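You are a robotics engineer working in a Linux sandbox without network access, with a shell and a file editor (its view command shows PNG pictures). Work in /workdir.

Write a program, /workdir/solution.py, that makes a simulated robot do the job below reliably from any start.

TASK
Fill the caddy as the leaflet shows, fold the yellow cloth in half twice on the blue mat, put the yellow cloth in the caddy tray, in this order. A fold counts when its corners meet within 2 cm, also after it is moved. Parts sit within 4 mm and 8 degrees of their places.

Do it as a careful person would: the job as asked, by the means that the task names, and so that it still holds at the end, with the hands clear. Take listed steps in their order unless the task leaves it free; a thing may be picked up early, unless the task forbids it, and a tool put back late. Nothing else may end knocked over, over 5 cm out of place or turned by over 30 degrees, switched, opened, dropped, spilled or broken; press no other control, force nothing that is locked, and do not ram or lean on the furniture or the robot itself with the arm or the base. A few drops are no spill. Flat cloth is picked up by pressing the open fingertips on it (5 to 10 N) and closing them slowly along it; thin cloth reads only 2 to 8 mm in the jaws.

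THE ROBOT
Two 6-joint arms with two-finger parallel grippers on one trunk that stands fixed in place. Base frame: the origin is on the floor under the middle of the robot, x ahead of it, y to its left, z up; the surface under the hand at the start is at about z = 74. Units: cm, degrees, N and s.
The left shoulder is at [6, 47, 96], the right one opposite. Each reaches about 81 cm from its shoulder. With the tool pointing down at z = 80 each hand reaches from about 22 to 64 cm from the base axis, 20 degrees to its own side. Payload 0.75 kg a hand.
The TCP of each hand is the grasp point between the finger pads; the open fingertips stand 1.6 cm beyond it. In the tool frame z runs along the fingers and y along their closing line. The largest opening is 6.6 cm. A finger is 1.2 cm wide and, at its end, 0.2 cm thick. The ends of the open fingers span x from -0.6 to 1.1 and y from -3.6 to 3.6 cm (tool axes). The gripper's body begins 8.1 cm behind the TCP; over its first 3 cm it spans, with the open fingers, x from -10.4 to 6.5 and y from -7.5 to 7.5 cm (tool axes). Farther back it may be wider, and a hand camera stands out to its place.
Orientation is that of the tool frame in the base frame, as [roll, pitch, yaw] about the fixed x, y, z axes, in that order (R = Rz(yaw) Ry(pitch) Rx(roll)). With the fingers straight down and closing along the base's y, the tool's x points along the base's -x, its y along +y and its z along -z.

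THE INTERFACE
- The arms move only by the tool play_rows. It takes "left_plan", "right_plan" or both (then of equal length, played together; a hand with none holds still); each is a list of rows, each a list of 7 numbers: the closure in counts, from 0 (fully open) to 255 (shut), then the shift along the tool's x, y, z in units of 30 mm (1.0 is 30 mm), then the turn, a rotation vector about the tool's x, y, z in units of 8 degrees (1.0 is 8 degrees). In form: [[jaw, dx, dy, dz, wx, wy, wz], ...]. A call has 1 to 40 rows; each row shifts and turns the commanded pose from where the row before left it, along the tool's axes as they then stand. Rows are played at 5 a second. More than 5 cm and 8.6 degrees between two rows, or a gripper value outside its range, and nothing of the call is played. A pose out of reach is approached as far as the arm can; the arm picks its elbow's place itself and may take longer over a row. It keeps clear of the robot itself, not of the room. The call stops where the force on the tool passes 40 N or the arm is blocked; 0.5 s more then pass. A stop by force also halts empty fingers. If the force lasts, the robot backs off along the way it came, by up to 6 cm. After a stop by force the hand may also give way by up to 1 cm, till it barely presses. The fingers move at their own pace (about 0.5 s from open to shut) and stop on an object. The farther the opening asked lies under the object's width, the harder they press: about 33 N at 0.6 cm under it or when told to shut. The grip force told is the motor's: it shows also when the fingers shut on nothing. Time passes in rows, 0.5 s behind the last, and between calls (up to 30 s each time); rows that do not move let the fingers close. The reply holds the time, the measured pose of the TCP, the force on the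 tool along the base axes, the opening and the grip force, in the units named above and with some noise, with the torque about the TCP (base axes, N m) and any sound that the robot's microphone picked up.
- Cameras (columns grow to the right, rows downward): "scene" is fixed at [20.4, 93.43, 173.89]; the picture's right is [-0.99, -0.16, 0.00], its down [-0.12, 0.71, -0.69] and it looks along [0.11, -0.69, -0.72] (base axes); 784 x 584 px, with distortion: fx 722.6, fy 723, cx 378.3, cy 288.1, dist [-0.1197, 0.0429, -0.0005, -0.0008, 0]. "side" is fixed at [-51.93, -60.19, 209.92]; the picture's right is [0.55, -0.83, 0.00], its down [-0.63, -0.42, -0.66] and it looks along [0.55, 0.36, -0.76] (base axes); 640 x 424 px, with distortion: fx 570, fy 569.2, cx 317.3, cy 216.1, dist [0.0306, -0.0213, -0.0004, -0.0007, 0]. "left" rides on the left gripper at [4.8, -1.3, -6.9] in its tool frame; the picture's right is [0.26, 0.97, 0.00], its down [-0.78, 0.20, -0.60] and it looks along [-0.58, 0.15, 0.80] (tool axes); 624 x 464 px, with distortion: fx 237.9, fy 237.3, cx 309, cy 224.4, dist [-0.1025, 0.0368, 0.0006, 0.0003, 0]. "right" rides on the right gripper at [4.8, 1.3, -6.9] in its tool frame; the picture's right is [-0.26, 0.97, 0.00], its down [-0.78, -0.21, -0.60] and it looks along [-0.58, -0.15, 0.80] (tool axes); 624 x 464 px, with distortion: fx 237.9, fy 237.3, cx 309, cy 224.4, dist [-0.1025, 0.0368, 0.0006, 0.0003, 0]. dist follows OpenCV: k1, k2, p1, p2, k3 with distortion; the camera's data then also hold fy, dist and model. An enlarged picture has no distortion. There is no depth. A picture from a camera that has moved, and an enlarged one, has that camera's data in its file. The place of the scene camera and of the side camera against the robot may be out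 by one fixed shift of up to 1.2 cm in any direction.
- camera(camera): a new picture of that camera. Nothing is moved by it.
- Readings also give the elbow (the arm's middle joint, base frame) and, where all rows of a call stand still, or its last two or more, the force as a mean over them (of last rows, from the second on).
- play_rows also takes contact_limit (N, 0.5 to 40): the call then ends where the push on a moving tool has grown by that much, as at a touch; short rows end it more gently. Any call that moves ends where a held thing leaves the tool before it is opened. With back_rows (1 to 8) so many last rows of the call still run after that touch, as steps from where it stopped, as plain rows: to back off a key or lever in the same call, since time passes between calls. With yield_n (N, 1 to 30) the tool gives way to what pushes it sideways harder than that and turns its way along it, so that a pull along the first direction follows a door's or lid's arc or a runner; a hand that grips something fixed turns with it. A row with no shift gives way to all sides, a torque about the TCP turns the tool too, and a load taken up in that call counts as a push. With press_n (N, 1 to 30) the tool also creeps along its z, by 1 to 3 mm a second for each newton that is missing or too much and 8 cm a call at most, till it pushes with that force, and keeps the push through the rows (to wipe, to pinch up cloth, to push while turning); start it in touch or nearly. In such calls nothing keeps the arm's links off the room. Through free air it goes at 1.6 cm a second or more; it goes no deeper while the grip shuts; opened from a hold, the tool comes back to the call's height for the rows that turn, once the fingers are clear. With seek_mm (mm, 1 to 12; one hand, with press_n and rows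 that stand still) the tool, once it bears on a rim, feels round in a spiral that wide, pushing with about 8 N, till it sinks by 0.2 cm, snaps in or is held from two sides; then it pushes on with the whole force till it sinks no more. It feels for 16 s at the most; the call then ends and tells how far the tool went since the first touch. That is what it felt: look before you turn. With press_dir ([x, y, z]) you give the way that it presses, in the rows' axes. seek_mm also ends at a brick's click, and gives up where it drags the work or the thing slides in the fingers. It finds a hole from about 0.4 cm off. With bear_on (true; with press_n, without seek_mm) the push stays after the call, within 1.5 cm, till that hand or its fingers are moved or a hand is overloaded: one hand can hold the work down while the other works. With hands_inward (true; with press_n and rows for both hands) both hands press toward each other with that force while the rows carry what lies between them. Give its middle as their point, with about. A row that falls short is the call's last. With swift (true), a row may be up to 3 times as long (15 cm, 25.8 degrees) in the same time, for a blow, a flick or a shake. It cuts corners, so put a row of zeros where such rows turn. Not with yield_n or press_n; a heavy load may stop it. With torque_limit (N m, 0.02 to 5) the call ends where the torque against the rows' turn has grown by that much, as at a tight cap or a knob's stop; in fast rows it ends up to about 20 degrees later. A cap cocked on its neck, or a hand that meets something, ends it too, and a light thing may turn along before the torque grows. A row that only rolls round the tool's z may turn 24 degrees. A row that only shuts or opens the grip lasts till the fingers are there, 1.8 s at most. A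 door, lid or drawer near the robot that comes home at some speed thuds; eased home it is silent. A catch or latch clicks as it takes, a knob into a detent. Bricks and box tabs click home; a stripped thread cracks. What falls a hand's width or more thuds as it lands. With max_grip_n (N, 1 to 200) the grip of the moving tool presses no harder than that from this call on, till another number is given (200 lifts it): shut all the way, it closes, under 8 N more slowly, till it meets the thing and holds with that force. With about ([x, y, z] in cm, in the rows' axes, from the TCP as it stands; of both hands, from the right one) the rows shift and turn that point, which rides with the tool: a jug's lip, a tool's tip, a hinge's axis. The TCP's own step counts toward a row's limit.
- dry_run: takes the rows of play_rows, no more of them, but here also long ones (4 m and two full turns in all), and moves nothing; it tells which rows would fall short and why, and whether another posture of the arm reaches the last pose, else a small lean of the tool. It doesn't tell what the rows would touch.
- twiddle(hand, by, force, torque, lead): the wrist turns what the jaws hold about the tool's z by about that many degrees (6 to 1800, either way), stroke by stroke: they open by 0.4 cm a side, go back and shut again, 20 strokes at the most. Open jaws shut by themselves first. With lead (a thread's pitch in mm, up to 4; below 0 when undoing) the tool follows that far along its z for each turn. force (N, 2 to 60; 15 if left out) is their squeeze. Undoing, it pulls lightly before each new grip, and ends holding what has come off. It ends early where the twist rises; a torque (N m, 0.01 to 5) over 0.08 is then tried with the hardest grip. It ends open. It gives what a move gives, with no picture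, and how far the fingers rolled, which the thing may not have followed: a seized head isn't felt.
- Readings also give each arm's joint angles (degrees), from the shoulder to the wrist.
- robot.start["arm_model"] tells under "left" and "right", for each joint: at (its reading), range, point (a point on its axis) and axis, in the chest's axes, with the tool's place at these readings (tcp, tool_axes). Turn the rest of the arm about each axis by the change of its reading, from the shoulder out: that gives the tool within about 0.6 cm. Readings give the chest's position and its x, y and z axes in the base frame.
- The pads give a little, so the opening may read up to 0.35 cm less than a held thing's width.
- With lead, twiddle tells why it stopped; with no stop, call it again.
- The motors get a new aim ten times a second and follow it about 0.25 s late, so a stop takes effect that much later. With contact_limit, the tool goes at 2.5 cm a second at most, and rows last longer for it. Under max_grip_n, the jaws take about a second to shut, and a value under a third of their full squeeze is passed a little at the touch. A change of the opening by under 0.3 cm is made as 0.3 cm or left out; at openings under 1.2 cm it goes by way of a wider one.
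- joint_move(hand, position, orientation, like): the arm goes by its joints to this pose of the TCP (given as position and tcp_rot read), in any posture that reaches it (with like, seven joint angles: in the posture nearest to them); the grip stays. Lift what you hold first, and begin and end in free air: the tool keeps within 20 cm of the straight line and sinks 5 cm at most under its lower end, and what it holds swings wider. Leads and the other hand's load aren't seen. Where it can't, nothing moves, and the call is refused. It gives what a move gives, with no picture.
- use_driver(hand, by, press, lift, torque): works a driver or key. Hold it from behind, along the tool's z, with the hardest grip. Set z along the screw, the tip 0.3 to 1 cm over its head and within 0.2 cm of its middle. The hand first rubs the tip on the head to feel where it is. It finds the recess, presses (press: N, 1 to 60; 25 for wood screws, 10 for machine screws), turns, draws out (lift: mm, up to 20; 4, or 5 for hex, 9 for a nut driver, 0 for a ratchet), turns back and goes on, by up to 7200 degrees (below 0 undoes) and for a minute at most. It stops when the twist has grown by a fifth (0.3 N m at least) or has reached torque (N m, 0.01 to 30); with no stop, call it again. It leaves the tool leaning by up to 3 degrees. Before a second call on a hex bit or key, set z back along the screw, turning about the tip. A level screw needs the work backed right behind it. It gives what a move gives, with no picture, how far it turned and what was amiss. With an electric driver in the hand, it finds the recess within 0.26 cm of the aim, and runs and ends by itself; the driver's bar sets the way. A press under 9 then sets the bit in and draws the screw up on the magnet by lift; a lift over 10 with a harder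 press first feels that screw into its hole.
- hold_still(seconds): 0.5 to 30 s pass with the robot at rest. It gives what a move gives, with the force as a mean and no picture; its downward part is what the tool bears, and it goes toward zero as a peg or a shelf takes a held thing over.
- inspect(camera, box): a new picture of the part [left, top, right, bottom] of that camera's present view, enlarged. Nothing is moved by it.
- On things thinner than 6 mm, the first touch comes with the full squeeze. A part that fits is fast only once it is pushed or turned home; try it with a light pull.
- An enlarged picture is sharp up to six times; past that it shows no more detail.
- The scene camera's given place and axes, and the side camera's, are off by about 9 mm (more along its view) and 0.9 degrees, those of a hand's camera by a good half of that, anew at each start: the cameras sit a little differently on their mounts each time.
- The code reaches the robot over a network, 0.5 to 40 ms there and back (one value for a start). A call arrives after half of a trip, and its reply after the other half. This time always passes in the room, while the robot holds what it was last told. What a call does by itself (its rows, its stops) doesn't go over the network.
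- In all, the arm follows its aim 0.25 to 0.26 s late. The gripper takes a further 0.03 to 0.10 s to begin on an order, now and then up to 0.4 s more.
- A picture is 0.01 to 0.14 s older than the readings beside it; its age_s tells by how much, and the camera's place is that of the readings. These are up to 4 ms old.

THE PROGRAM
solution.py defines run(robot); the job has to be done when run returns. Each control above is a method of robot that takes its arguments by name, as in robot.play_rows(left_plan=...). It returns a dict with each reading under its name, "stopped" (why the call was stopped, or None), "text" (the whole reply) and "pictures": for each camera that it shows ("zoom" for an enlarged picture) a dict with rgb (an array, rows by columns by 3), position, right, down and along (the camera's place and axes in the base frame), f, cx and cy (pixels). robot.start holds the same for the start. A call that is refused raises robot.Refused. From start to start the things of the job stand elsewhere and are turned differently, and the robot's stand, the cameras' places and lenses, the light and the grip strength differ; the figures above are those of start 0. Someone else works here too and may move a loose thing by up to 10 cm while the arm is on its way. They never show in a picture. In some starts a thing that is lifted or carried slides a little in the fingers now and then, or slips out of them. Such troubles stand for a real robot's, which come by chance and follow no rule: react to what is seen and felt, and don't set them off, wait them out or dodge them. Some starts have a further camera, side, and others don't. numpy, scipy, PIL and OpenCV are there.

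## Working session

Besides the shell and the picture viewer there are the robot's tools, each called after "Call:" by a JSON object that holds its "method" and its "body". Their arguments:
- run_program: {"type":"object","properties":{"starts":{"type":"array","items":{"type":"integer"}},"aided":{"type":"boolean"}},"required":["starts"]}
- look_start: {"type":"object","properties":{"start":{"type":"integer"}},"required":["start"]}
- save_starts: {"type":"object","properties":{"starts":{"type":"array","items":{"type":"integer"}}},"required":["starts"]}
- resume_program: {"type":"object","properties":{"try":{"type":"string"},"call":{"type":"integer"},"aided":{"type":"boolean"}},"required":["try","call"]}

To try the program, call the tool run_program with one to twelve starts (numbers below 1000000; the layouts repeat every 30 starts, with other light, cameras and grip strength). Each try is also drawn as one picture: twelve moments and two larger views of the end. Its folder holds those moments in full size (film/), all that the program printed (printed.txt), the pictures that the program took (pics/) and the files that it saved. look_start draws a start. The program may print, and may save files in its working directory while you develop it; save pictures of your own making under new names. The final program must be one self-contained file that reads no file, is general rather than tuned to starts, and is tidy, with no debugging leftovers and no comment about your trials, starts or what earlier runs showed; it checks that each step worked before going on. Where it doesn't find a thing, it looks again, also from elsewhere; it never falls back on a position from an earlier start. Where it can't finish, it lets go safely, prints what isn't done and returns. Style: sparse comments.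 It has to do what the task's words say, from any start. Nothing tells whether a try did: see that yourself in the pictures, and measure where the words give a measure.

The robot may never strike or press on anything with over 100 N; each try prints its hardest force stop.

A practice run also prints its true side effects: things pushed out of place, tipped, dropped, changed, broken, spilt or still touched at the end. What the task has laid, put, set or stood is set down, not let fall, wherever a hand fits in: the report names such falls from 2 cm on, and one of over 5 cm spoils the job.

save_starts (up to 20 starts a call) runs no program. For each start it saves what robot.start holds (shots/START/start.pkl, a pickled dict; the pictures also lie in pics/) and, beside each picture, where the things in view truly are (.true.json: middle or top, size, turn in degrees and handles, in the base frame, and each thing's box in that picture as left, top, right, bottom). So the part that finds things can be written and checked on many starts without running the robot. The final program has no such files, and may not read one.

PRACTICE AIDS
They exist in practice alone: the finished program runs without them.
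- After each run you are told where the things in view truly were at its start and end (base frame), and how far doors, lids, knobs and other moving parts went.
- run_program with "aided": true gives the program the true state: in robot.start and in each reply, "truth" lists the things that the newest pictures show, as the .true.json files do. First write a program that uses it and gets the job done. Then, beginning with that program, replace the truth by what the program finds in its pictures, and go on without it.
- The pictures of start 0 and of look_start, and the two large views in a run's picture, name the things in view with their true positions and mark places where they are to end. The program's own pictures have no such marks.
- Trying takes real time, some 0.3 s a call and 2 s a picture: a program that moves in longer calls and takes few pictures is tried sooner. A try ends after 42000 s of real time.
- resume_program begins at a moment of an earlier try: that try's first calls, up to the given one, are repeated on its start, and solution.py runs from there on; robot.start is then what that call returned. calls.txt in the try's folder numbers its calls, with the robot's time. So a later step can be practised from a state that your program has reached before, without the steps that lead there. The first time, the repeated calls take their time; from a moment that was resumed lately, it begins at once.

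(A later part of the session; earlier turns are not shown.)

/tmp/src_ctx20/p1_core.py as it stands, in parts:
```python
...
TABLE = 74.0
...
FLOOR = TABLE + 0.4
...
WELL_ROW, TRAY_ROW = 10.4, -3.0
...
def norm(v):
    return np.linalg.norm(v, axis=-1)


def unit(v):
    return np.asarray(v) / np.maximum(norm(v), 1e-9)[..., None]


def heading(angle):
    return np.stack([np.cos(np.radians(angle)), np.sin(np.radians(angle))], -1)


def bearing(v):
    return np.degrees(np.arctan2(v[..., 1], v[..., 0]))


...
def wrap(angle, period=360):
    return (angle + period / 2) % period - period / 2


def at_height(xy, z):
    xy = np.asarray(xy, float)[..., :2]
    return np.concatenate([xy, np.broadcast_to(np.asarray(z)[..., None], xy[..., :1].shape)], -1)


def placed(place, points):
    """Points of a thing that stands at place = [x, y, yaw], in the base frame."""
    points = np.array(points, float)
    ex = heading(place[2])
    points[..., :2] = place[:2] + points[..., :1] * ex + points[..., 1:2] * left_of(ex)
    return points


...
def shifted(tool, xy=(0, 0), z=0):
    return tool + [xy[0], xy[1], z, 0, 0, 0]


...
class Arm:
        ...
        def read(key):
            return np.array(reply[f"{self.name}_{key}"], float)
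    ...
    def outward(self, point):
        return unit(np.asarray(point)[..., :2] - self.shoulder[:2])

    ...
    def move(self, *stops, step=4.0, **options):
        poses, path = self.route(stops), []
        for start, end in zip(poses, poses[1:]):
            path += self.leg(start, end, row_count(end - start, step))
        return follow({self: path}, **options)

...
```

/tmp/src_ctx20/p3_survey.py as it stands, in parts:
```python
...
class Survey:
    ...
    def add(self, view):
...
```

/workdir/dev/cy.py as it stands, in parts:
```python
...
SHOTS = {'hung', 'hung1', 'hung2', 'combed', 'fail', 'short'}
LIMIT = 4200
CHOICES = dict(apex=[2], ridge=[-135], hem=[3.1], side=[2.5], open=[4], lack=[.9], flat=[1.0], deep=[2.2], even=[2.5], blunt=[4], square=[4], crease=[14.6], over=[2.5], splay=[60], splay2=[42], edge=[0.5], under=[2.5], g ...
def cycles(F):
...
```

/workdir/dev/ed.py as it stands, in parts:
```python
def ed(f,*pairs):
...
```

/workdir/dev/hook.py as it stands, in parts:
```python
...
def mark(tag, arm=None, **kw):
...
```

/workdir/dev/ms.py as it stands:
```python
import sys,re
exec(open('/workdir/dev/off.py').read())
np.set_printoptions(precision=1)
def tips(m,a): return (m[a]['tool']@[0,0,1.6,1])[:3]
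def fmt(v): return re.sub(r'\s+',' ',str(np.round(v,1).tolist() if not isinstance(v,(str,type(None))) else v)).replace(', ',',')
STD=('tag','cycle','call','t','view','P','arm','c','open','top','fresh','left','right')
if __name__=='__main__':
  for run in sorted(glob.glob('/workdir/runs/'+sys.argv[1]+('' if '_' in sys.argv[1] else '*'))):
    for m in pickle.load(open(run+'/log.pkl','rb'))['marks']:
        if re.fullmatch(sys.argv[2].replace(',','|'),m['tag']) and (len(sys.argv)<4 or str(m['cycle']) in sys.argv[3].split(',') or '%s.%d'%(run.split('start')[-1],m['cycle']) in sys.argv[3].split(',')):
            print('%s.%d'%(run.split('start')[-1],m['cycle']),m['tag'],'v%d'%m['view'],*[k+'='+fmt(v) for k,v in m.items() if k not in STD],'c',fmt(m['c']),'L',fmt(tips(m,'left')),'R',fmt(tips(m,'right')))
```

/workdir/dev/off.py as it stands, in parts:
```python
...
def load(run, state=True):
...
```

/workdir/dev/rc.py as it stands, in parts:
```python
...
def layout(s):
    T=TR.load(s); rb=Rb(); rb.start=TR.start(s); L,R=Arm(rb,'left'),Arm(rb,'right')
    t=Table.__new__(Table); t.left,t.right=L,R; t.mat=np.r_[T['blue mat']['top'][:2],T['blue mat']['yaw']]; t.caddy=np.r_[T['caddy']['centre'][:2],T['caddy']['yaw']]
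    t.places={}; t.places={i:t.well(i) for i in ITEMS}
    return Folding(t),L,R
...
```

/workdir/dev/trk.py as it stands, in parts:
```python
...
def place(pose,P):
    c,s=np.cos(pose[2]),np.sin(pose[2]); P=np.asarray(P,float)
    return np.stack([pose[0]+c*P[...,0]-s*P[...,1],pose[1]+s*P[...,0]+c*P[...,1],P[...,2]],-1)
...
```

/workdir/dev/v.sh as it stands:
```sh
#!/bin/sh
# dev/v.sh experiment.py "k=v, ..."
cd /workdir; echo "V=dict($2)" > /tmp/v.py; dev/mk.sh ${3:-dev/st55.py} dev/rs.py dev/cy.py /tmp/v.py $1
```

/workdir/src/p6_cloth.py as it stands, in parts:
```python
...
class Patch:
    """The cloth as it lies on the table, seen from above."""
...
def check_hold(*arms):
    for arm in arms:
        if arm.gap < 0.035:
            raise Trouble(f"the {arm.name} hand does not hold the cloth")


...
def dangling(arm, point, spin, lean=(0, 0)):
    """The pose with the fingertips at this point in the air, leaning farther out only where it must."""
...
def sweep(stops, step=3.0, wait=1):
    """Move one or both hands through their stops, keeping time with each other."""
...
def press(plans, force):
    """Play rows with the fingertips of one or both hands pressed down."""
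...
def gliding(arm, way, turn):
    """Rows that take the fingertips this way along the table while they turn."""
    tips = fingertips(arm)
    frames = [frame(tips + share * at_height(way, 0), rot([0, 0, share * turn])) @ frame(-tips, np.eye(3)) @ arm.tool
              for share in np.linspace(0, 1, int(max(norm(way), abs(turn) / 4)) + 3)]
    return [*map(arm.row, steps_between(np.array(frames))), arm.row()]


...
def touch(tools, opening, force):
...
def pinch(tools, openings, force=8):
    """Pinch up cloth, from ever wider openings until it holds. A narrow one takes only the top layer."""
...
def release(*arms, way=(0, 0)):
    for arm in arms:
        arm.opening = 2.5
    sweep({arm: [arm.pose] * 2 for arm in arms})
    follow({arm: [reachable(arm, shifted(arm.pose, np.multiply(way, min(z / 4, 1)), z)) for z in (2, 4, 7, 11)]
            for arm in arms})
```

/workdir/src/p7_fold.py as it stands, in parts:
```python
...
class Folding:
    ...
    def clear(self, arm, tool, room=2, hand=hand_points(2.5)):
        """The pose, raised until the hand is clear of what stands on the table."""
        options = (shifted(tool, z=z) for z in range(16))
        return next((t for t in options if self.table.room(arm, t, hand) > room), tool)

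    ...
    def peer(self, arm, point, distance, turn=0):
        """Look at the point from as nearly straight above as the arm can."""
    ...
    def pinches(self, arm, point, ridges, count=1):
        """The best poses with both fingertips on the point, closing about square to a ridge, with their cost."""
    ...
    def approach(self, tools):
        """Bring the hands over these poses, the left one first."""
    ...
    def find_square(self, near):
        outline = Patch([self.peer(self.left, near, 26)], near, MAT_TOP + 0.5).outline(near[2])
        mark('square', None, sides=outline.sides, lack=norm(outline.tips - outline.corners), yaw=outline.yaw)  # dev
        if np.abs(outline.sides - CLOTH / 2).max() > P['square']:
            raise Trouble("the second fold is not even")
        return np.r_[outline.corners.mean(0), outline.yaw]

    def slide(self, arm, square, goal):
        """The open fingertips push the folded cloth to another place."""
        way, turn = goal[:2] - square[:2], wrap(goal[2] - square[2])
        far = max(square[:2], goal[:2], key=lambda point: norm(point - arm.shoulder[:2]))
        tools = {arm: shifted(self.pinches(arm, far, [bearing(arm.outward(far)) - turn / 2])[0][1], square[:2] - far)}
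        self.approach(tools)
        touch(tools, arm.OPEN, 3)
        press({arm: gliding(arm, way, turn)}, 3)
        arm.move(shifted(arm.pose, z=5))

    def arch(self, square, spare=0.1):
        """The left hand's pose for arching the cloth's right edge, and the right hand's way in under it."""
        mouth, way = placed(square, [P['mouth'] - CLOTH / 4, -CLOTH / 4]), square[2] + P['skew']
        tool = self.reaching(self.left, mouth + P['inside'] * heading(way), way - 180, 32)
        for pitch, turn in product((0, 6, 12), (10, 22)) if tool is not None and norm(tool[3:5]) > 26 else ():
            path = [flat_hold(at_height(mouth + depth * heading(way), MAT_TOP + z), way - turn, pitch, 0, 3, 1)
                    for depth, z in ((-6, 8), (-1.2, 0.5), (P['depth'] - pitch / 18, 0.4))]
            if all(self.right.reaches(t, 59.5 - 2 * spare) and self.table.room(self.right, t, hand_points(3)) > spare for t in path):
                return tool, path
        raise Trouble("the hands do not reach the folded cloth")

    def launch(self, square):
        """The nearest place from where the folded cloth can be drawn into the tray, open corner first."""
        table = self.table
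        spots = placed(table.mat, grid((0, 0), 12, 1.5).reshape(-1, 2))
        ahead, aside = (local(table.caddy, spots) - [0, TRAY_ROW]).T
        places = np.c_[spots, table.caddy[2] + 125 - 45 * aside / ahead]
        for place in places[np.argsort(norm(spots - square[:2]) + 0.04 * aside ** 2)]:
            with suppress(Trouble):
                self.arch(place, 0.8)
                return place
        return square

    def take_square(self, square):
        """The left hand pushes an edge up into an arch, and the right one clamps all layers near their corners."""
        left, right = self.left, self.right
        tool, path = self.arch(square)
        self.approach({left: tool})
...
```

View /workdir/view/a.png

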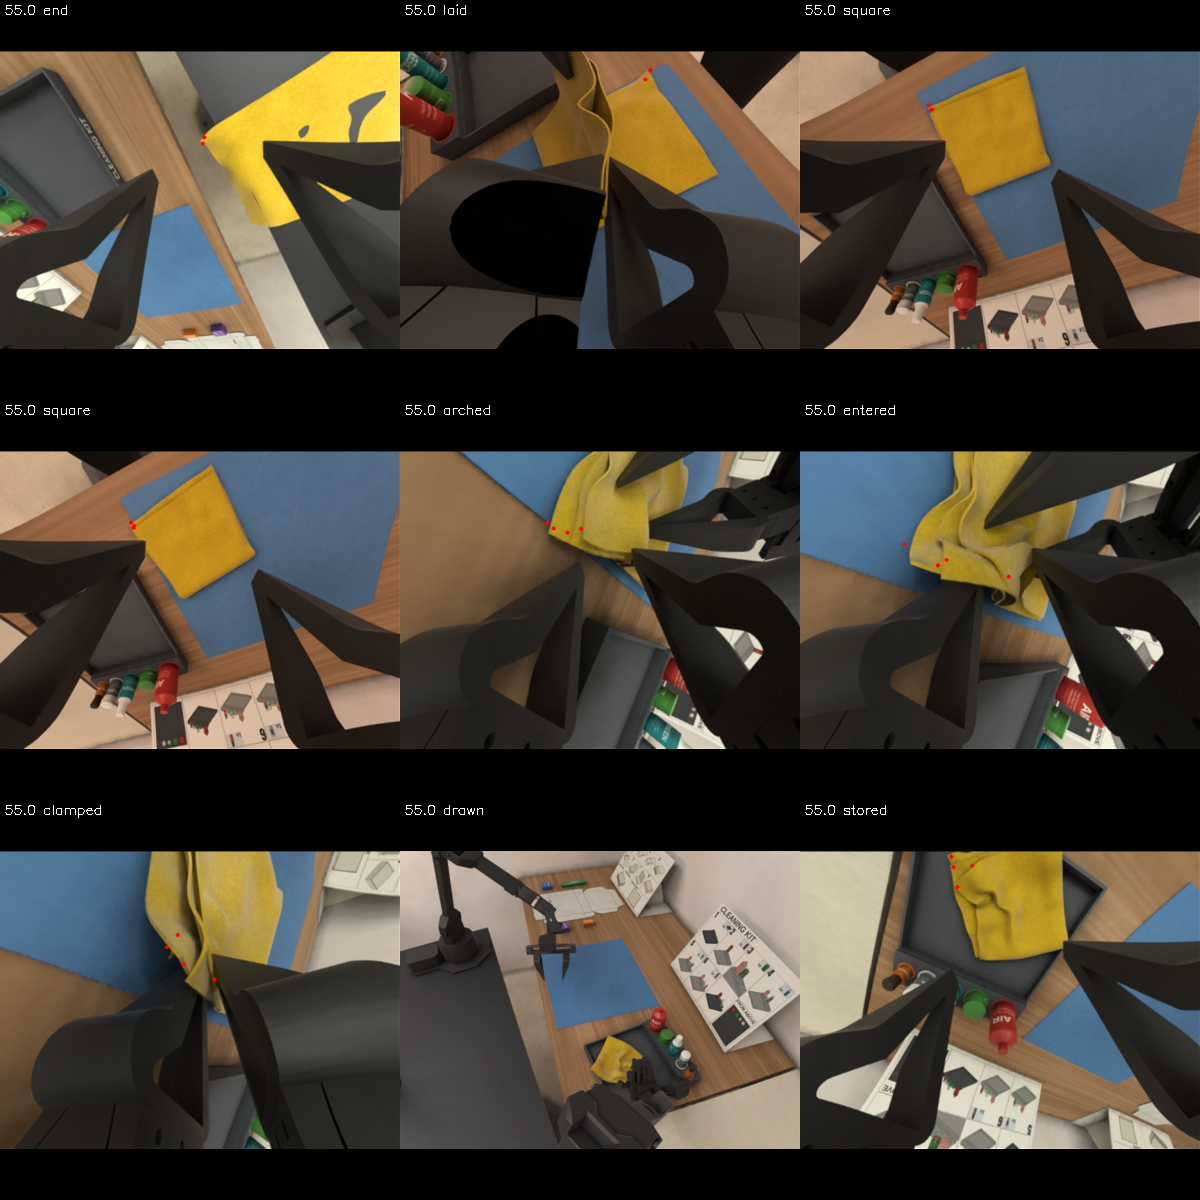

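```bash
cd /workdir && cat > dev/cd.py <<'E'
import sys,pickle,glob
for run in sorted(glob.glob('/workdir/runs/'+sys.argv[1]+'*')):
    D=pickle.load(open(run+'/log.pkl','rb')); last=None
    for i,v in enumerate(D['views']):
        for t in v['reply'].get('truth') or []:
            if t['name']=='caddy':
                k=(t['centre'][:2],[b for a,b in t.items() if 'yaw' in a or 'turn' in a])
                if k!=last: print(run[-7:],i,v['call'],v.get('tag'),k)
                last=k
E
python3 dev/cd.py 123; grep -n "def store" -A42 /tmp/src_ctx19/p7_fold.py | head -70; grep -n "MARK" runs/123_start55/log.txt | cut -c1-60
```

```text
start55 0 2 None ([49.3, -13.2], [-101.0])
start55 16 58 None ([47.8, -16.2], [-91.0])
480:    def store(self, square):
481-        """Pinch the folded cloth at its closed corner and draw it low over the wall, so that it trails into the tray."""
482-        right, caddy = self.right, self.table.caddy
483-        tray, inset = placed(caddy, [0, TRAY_ROW]), np.array([CLOTH / 4 - P['deep'], P['along']])
484-        if norm(placed(square, inset) - right.shoulder[:2]) > 70:
485-            square = self.slide(square, (68 - norm(placed(square, inset) - right.shoulder[:2])) * right.outward(square))
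486-        spot = placed(square, inset)
487-        tools = {right: self.pinches(right, spot, [square[2] + 180 + P['lead']])[0][1]}
488-        self.approach(tools)
489-        pinch(tools, (P['wide'], 6.6))
490-        way = tray + 7 * heading(bearing(tray - spot) - 8) - spot
491-        askew, stops = wrap(bearing(way) - square[2] - P['lead']), []
492-        for share, z in ((0, P['lift'] - 1), (0.12, P['lift']), (0.3, P['lift']), (0.5, P['lift'] - 1), (0.7, 2.8), (0.85, 2.1), (1, 1.2)):
493-            trailing = 2 * np.degrees(np.arctan(np.tan(np.radians(askew / 2)) * np.exp(-share * norm(way) / 12)))
494-            stops.append(self.clear(right, dangling(right, at_height(spot + share * way, TABLE + z),
495-                                                    tools[right][5] + askew - trailing, (1 - share) * tools[right][3:5]), 0.5))
496-        sweep({right: stops}, 1.5)
497-        check_hold(right)
498-        release(right)
499-        patch = Patch([self.peer(right, tray, 26)], tray, FLOOR + 0.7)
500-        over = outside(np.r_[tray, caddy[2]], TRAY_SIZE, patch.rim).max()
501-        mark('stored', None, over=over, area=patch.area, blunt=patch.corner(-way).blunt)  # dev
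502-        if over > 0.5 or not 0.2 < patch.area / CLOTH ** 2 < 0.28:
503-            raise Trouble("the cloth does not lie folded in the tray")
504-        self.stand_by()
505-
506-    def take_back(self):
507-        """Lift the cloth out of the tray and lay it on the mat."""
508-        right, tray = self.right, placed(self.table.caddy, [0, TRAY_ROW])
509-        park(self.left)
510-        patch = Patch([self.peer(right, tray, 26)], tray, FLOOR + 0.7)
511-        spot = placed(self.table.caddy, np.clip(local(self.table.caddy, patch.middle) - 4, (-6, -8), (6, 0)))
512-        tool = shifted(self.pinches(right, spot, [bearing(right.outward(spot))])[0][1], z=0.7)
513-        sweep({right: [shifted(tool, z=10)]}, 4, wait=0)
514-        pinch({right: tool}, (3.4, 4.5, 6))
515-        sweep({right: [dangling(right, at_height(placed(self.table.caddy, [u, -7]), TABLE + z), tool[5])
516-                       for u, z in ((-7, 12), (-14, 22))]})
517-
518-    def lay_flat(self):
519-        """Open the cloth and turn it over until each of its halves has lain flat on the near side."""
520-        self.take_rim(self.find_cloth(self.at(13, 14)[:2]))
521-        self.lay_triangle(self.take_diagonal() - 1)
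522-        self.open_triangle()
1:[5 647 105] MARK end 6.56 6.56 {'ys': array([-4.04,  9.46]
2:[9 662 131] MARK under 6.56 6.56 {}
3:[11 665 139] MARK before 6.56 6.56 {}
4:[15 671 159] MARK shut 0.26 0.22 {'gap': [np.float64(2.2),
5:[17 674 173] MARK up 0.26 0.22 {}
6:[19 676 181] MARK hung2 0.26 0.22 {}
7:[22 682 207] MARK laid 0.26 0.26 {'corner': array([32.27, 
8:[25 685 220] MARK down 0.26 0.26 {}
9:[30 697 231] MARK square 6.59 1.54 {'sides': array([14.89,
10:[38 706 248] MARK square 6.59 1.54 {'sides': array([14.94
11:[49 728 314] MARK arched 3.74 3.04 {}
12:[51 730 322] MARK entered 3.74 3.04 {}
13:[55 736 339] MARK clamped 5.54 0.38 {'gap': np.float64(3.
14:[59 752 424] MARK drawn 5.54 0.38 {'gap': np.float64(3.8)
15:[62 758 434] MARK stored 5.54 6.56 {'over': np.float64(2.
```

```bash
cd /workdir && for r in 088 089 104 105 107 108 109 110 111 112 113 114 115 116; do python3 dev/cd.py $r 2>/dev/null | sed "s/^/$r /" | tail -3; done; python3 dev/ms.py 089 square,pinched,stored | sed 's/ L \[.* R/ R/'
```

```text
088 start55 0 2 1 square ([49.3, -13.2], [-101.0])
089 start55 0 2 1 square ([49.3, -13.2], [-101.0])
104 start55 0 2 None ([49.3, -13.2], [-101.0])
105 start55 0 2 0 lay ([49.3, -13.2], [-101.0])
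107 start55 0 2 None ([49.3, -13.2], [-101.0])
108 start55 0 2 None ([49.3, -13.2], [-101.0])
109 start55 0 2 0 square ([49.3, -13.2], [-101.0])
110 start55 0 2 0 square ([49.3, -13.2], [-101.0])
111 start55 0 2 0 square ([49.3, -13.2], [-101.0])
112 start55 0 2 0 square ([49.3, -13.2], [-101.0])
113 start55 0 2 0 square ([49.3, -13.2], [-101.0])
114 start55 0 2 0 square ([49.3, -13.2], [-101.0])
115 start55 0 2 0 square ([49.3, -13.2], [-101.0])
116 start55 0 8 None ([49.3, -13.2], [-101.0])
55.1 square v0 sides=[14.6,14.8,15.2,14.6] lack=[0.3,0.1,0.1,0.8] yaw=-5.8 c [[45.5,22.6,74.4],[45.8,21.6,74.8],[46.2,22.3,74.6],[46.1,22.8,74.5]] R [32.0,-28.3,95.8]
55.1 pinched v2 opening=6.6 gap=[4.5] c [[44.7,21.7,74.3],[44.7,20.6,74.8],[45.3,21.0,74.6],[45.3,21.5,74.5]] R [32.3,11.1,74.9]
55.1 square v6 sides=[11.7,12.6,15.7,15.5] lack=[0.6,0.8,0.7,0.8] yaw=-17.7 c [[43.2,-3.2,74.6],[43.9,-3.5,75.0],[44.1,-3.0,74.8],[43.5,-2.8,74.7]] R [45.1,-14.1,91.9]
```

```bash
cd /workdir && cat dev/fake.py; cat dev/truth.py | head -30
```

```text
# kinematic dry run of the folding on all layouts
exec(open('/workdir/dev/rc.py').read().split("if __name__")[0])
TRUTH={}
V=len(sys.argv)==2
S=dict(poly=None,tag='',log={},F=None,place=[])
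def put(a,t): a.joints=a.joints_for(t); a.reading=a.chain(a.joints)
def worst(k,v):
    d=S['log'].setdefault(S['tag'],{}); d[k]=min(d.get(k,99),v)
def follow(paths,wait=0,**o):
    F=S['F']; ends=[norm(np.subtract(*[backed(paths[a][-1] if k and a in paths else a.pose,-TIP)[:3] for a in (F.left,F.right)])) for k in (0,1)]
    for i in range(len(next(iter(paths.values())))):
        for a,p in paths.items():
            t=p[i]; j=a.joints_for(t); n=a.name[0].upper()
            worst(n+'far',60.7-a.stretch(t)); worst(n+'near',a.stretch(t)-20); worst(n+'lim',min(173-abs(j[3]),173-abs(j[5]),124-j[4])); worst(n+'up',69-j[1]); V and j[1]>70 and print(S['tag'],n,t.round(),j[1].round()); worst(n+'jump',60-np.abs(j-a.joints).max())
            worst(n+'room',F.table.room(a,t,hand_points(a.opening))+.8); put(a,t)
        if F.left.opening==0==F.right.opening: worst('span',max(ends)+.5-norm(fingertips(F.left)-fingertips(F.right)))
        if norm(F.left.pose[:3]-F.right.pose[:3])<35 and (i%2==0): worst('hands',KDTree(hand_cloud(F.left,F.left.pose)).query(hand_cloud(F.right,F.right.pose)[120:])[0].min()-1)
def play(a,rows,**o): a.gap=.25 if a.opening==0 else a.opening; return {'stopped':None}
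Arm.play=play
def press(plans,force):
    for a in plans: play(a,[])
class FV:
    def project(s,p): return (p[...,:2]+[0,60])*5
    def mask(s,n):
        m=cv2.fillPoly(np.zeros((700,500),np.uint8),[np.int32(s.project(S['poly']))],1)>0
        return m if n=='yellow' else ~m
def look(a): return FV()
def mark(tag,arm=None,**k):
    if tag not in('pressed','pinched'): S['tag']=tag
    if tag=='up': rect(S['F'].quarter,14.75,14.75)
    if tag=='lay1': rect(np.array([-9,-6,0]),29.5,14.75)
def rect(p,x,y): S['poly']=placed(p,[(0,0),(x,0),(x,y),(0,y)])
rb=reachable
def reachable(a,t):
    u=rb(a,t); worst(a.name[0].upper()+'dev',12-norm(u[3:5]-t[3:5])); worst(a.name[0].upper()+'short',.5-norm(backed(u,-TIP)[:2]-backed(t,-TIP)[:2])); return u
cl=Folding.clear
def clear(s,a,t,*k):
    u=cl(s,a,t,*k); worst(a.name[0].upper()+'high',1.5-u[2]+t[2]); return u
Folding.clear=clear
sl=Folding.slide
def slide(s,a,q,g):
    S['tag']='slide'; sl(s,a,q,g); rect(np.r_[placed(g,[-7.37,-7.37]),g[2]],14.75,14.75); S['place'].append('>%d,%d,%d(%d,%d)'%(*g,*local(s.table.caddy,g)))
Folding.slide=slide
cp=Folding.choose_place
def choose_place(s,size,*a):
    p=cp(s,size,*a); size[0]>20 and rect(p,*size); S['place'].append('%d,%d,%d/%.0f'%(*p,outside(s.table.mat,MAT_SIZE,placed(p,[(0,0),(size[0],0),size,(0,size[1])])).max())); return p
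Folding.choose_place=choose_place
exec([l for l in open('/workdir/dev/cy.py') if l.startswith('CHOICES')][0]); P.update({k:v[0] for k,v in CHOICES.items()}); import os; exec('P.update(%s)'%os.environ.get('PV','')); P.update(even=9,blunt=99,square=99)
if __name__=='__main__':
  for n in map(int,sys.argv[1:]) if len(sys.argv)>1 else range(30):
    S.update(log={},place=[],tag='flip',err=np.zeros(3)); F,L,R=layout(n); S['F']=F; why=''
    try:
        p=F.find_cloth(F.at(11,14)[:2]); S['log']={}; F.turn_over(p.outline(F.yaw)); p=F.find_cloth(F.at(11,14)[:2]); S['tag']='f1'
        F.store(F.second_fold(F.take_end(F.overhang(*F.first_fold(p)))))
    except Trouble as e: why='!%s %s'%(S['tag'],e) if S['tag']!='stored' else ''
    print(n,*S['place'],*['%s:%s%.1f'%(t,k,v) for t,d in S['log'].items() for k,v in d.items() if v<0],why,flush=True)
import json,pickle,numpy as np
def load(s):
    T={}
    for c in ['scene','left','right','side']:
        try:
            for t in json.load(open(f'/workdir/shots/{s}/pics/000_{c}.true.json'))['things']: T[t['name']]=t
        except Exception as e: pass
    return T
def start(s): return pickle.load(open(f'/workdir/shots/{s}/start.pkl','rb'))
NAMES=('air duster','putty pot','screen spray','swab tube','keyboard brush')
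```

```bash
cd /workdir && cat > /tmp/q.py <<'E'
exec(open('/workdir/dev/rc.py').read().split("if __name__")[0])
for n in range(30):
    F,L,R=layout(n); c=F.table.caddy
    print(n,c.round(),[int(norm(placed(c,[u,v+TRAY_ROW])-R.shoulder[:2])) for u,v in ((-16,-9),(-16,-4),(7,5))],'L',[int(norm(placed(c,[u,v+TRAY_ROW])-L.shoulder[:2])) for u,v in ((-23,-4),(0,0))], 'x',int(placed(c,[-23,-17])[0]),end=' | ' if n%2==0 else '\n')
E
python3 /tmp/q.py
```

```text
0 [  50.  -18. -100.] [58, 60, 49] L [57, 75] x 36 | 1 [ 62. -15. -76.] [59, 64, 64] L [59, 81] x 39
2 [ 44. -14. -94.] [56, 58, 47] L [49, 70] x 28 | 3 [ 55. -15. -87.] [59, 63, 57] L [56, 77] x 36
4 [ 51.   4. -82.] [71, 74, 64] L [40, 60] x 30 | 5 [ 61. -16. -78.] [59, 63, 62] L [60, 82] x 39
6 [ 53.  -3. -76.] [64, 68, 63] L [45, 67] x 30 | 7 [ 56. -15. -77.] [56, 60, 59] L [55, 78] x 33
8 [  45.    1. -100.] [72, 73, 57] L [42, 58] x 32 | 9 [ 46. -12. -98.] [60, 62, 49] L [50, 69] x 32
10 [ 51.  -1. -94.] [71, 73, 60] L [46, 63] x 35 | 11 [ 58. -10. -95.] [67, 70, 60] L [57, 75] x 42
12 [ 62. -10. -77.] [64, 68, 66] L [56, 78] x 40 | 13 [ 51. -19. -80.] [51, 55, 53] L [56, 78] x 30
14 [ 50. -12. -79.] [56, 59, 54] L [49, 72] x 28 | 15 [ 50. -13. -85.] [57, 60, 53] L [51, 72] x 30
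16 [ 52. -17. -97.] [59, 62, 52] L [57, 76] x 37 | 17 [ 53. -10. -82.] [60, 64, 58] L [50, 71] x 32
18 [ 51.  -9. -85.] [61, 64, 56] L [49, 70] x 31 | 19 [ 62. -13. -77.] [61, 65, 65] L [58, 80] x 39
20 [ 54. -31. -86.] [46, 50, 50] L [67, 89] x 34 | 21 [ 49.  -4. -87.] [66, 68, 58] L [45, 64] x 31
22 [  47.  -14. -102.] [60, 62, 49] L [54, 71] x 35 | 23 [ 50. -21. -80.] [49, 53, 51] L [57, 79] x 29
24 [ 46. -10. -89.] [59, 61, 51] L [47, 68] x 28 | 25 [ 50. -12. -98.] [63, 65, 53] L [53, 71] x 36
26 [  49.  -15. -103.] [61, 63, 50] L [56, 73] x 37 | 27 [ 49.  -8. -82.] [60, 63, 56] L [46, 68] x 28
28 [  58.   -6. -101.] [72, 75, 62] L [57, 71] x 45 | 29 [ 48. -10. -77.] [56, 60, 55] L [46, 69] x 26
```

```bash
cd /workdir && cat > /tmp/e.py <<'E'
import sys; sys.path.insert(0,'/workdir/dev')
from ed import ed
ed('src/p7_fold.py',
("    def slide(self", "        patch = Patch([self.peer(right, tray, 26)], tray, FLOOR + 0.7)\n        over"),
'''    def slide(self, arm, square, goal):
        """The open fingertips push the folded cloth to another place."""
        way, turn = goal[:2] - square[:2], wrap(goal[2] - square[2])
        far = max(square[:2], goal[:2], key=lambda point: norm(point - arm.shoulder[:2]))
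        tools = {arm: shifted(self.pinches(arm, far, [bearing(arm.outward(far)) - turn / 2])[0][1], square[:2] - far, 0.5)}
        self.approach(tools)
        touch(tools, arm.OPEN, 3)
        press({arm: gliding(arm, way, turn)}, 3)
        arm.move(shifted(arm.pose, z=5))

    def launch(self, end):
        """The folded cloth's place in front of the tray, with its closed corner pointing to the end of its way."""
        for offset in (-19, -7), (-17, -8), (-16, -9.5), (-15, -11):
            spot = placed(self.table.caddy, np.add(offset, [0, TRAY_ROW]))
            with suppress(Trouble):
                self.pinches(self.right, spot + self.right.outward(spot), [bearing(spot - end)])
                break
        return np.r_[spot - P['beak'] * unit(end - spot), bearing(end - spot) - 45]

    def store(self, square):
        """Pinch the folded cloth at its closed corner and draw it low over the wall, so that it trails into the tray."""
        right, caddy = self.right, self.table.caddy
        tray, end = placed(caddy, [(0, TRAY_ROW), (P['u'], TRAY_ROW + P['v'])])
        goal = self.launch(end)
        self.slide(min(self.left, right, key=lambda arm: norm(goal[:2] - arm.shoulder[:2])), square, goal)
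        square = self.find_square(goal)
        spot = square[:2] + P['beak'] * heading(square[2] + 45)
        tool = self.pinches(right, spot, [square[2] - 135])[0][1]
        self.approach({right: tool})
        pinch({right: tool}, (P['wide'], right.OPEN))
        stops = (0, P['lift'] - 1), (0.12, P['lift']), (0.3, P['lift']), (0.5, P['lift'] - 1), (0.7, 2.8), (0.85, 2.1), (1, 1.2)
        sweep({right: [self.clear(right, dangling(right, at_height(spot + share * (end - spot), TABLE + z), tool[5],
                                                  (1 - share) * tool[3:5]), 0.8) for share, z in stops]}, 1.5)
        mark('drawn', right, gap=10 * right.gap)  # dev
        check_hold(right)
        release(right)
''')
ed('dev/cy.py',"mouth=[3.8], inside=[4.4], arch=[3.9], depth=[2.6], relax=[5.5], skew=[68], arc=[0.3], ","beak=[7.3], u=[7], v=[3.5], ", "deep=[2.2], even=[2.5], ","", "splay=[60], splay2=[42], ","", "under=[2.5], ","","along=[-5.2], lead=[-45], ","","excess=[1.2], ","")
E
python3 /tmp/e.py && cat > dev/xs.py <<'E'
SHOTS |= {'drawn','pinched'}
def go(F, L, R):
    P.update({k:v[0] for k,v in CHOICES.items()}); P.update(V)
    F.store(F.find_square(np.array([40.5,12.5,-9])))
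E
dev/v.sh dev/xs.py "" && echo ok
```

```text
ok
```

Call:
{"method": "resume_program", "body": {"try": "123_start55", "call": 426, "aided": true}}

```text
start 55: the program ran to its end; ended at 744 s after 29 calls; force stops 0; side effects: none; picture: runs/124_start55/film.png
truly, at the start (base frame, cm): air duster middle [30.6, -3.7, 79.9], turned -101.0 degrees; putty pot middle [28.4, -20.5, 76.8], turned 137.0 degrees; screen spray middle [32.1, -10.4, 79.3], turned 51.0 degrees; swab tube middle [29.6, 2.0, 78.0], turned 95.0 degrees; keyboard brush middle [26.2, -9.1, 77.8], turned -59.0 degrees; yellow cloth middle [55.0, 25.1, 76.1], its own corners [[43.8, 27.1, 75.4], [48.0, 23.1, 74.3], [58.9, 15.5, 74.3], [61.8, 37.7, 74.4]], 30% lying open; blue mat top [50.3, 23.5, 74.2], turned -98.0 degrees; caddy tray top [47.4, -11.4, 74.4], turned -98.0 degrees; caddy middle [50.3, -11.8, 75.5], turned -98.0 degrees
truly, at the end (base frame, cm): air duster middle [61.0, -6.7, 80.3], turned -157.0 degrees; putty pot middle [60.1, -11.9, 77.2], turned 99.0 degrees; screen spray middle [59.3, -16.6, 79.7], turned 106.0 degrees; swab tube middle [58.4, -20.9, 78.4], turned 101.0 degrees; keyboard brush middle [57.7, -24.6, 78.2], turned -49.0 degrees; yellow cloth middle [47.4, -13.5, 74.9], its own corners [[45.9, -3.4, 74.9], [45.6, -4.2, 75.0], [45.4, -4.3, 75.6], [45.6, -3.6, 74.5]], 26% lying open; blue mat top [50.3, 23.5, 74.2], turned -98.0 degrees; caddy tray top [46.3, -12.6, 74.4], turned -101.0 degrees; caddy middle [49.3, -13.2, 75.5], turned -101.0 degrees; fan carton middle [49.6, 57.4, 75.2], turned -91.0 degrees; white spares box right front ear middle [46.2, 66.7, 74.1], turned to -0.0 degrees (shut 90.0, open 0.0); leaflet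 middle [87.1, -4.9, 87.3], turned -100.0 degrees; white spares box right side middle [55.9, 65.3, 74.1], turned to 0.0 degrees (shut 90.0, open 0.0)
truly, parts that move: white spares box right front ear turns from 90 (shut) to 0 (open) degrees: -0 at the start, -0 to -0 on the way, -0 at the end; white spares box right side turns from 90 (shut) to 0 (open) degrees: 0 at the start, 0 to 0 on the way, 0 at the end
the cloth does not lie folded in the tray
t 743.9 252
```

```bash
cd /workdir && python3 dev/ms.py 124 square,pinched,drawn,stored | sed 's/ L \[.* R/ R/';  python3 dev/tg.py 124 square,pressed,pinched,drawn,stored 3
```

```text
55.0 square v0 sides=[14.9,14.9,14.6,14.6] lack=[0.1,0.2,0.2,0.1] yaw=-10.1 c [[31.7,6.7,74.8],[32.4,6.5,74.7],[32.5,6.8,75.2],[32.3,6.6,74.3]] R [32.2,-27.9,95.5]
55.0 square v1 sides=[14.9,14.5,14.8,14.6] lack=[0.3,0.3,0.2,0.3] yaw=-110.3 c [[38.8,23.4,74.6],[38.4,22.8,74.7],[38.7,22.7,75.1],[38.6,22.9,74.3]] R [32.2,-27.9,95.5]
55.0 pinched v4 opening=6 gap=[2.6] c [[40.8,22.8,74.6],[40.3,22.1,74.7],[40.4,21.9,75.5],[40.5,22.3,74.3]] R [45.9,6.6,75.4]
55.0 drawn v6 gap=2.6 c [[45.9,-3.5,74.9],[45.6,-4.3,75.0],[45.5,-4.4,76.0],[45.6,-3.7,74.5]] R [48.3,-20.0,75.9]
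55.0 stored v7 over=1.4 area=217.4 c [[45.9,-3.4,74.9],[45.6,-4.2,75.0],[45.4,-4.3,75.6],[45.6,-3.6,74.5]] R [45.1,-14.3,91.5]
6
```

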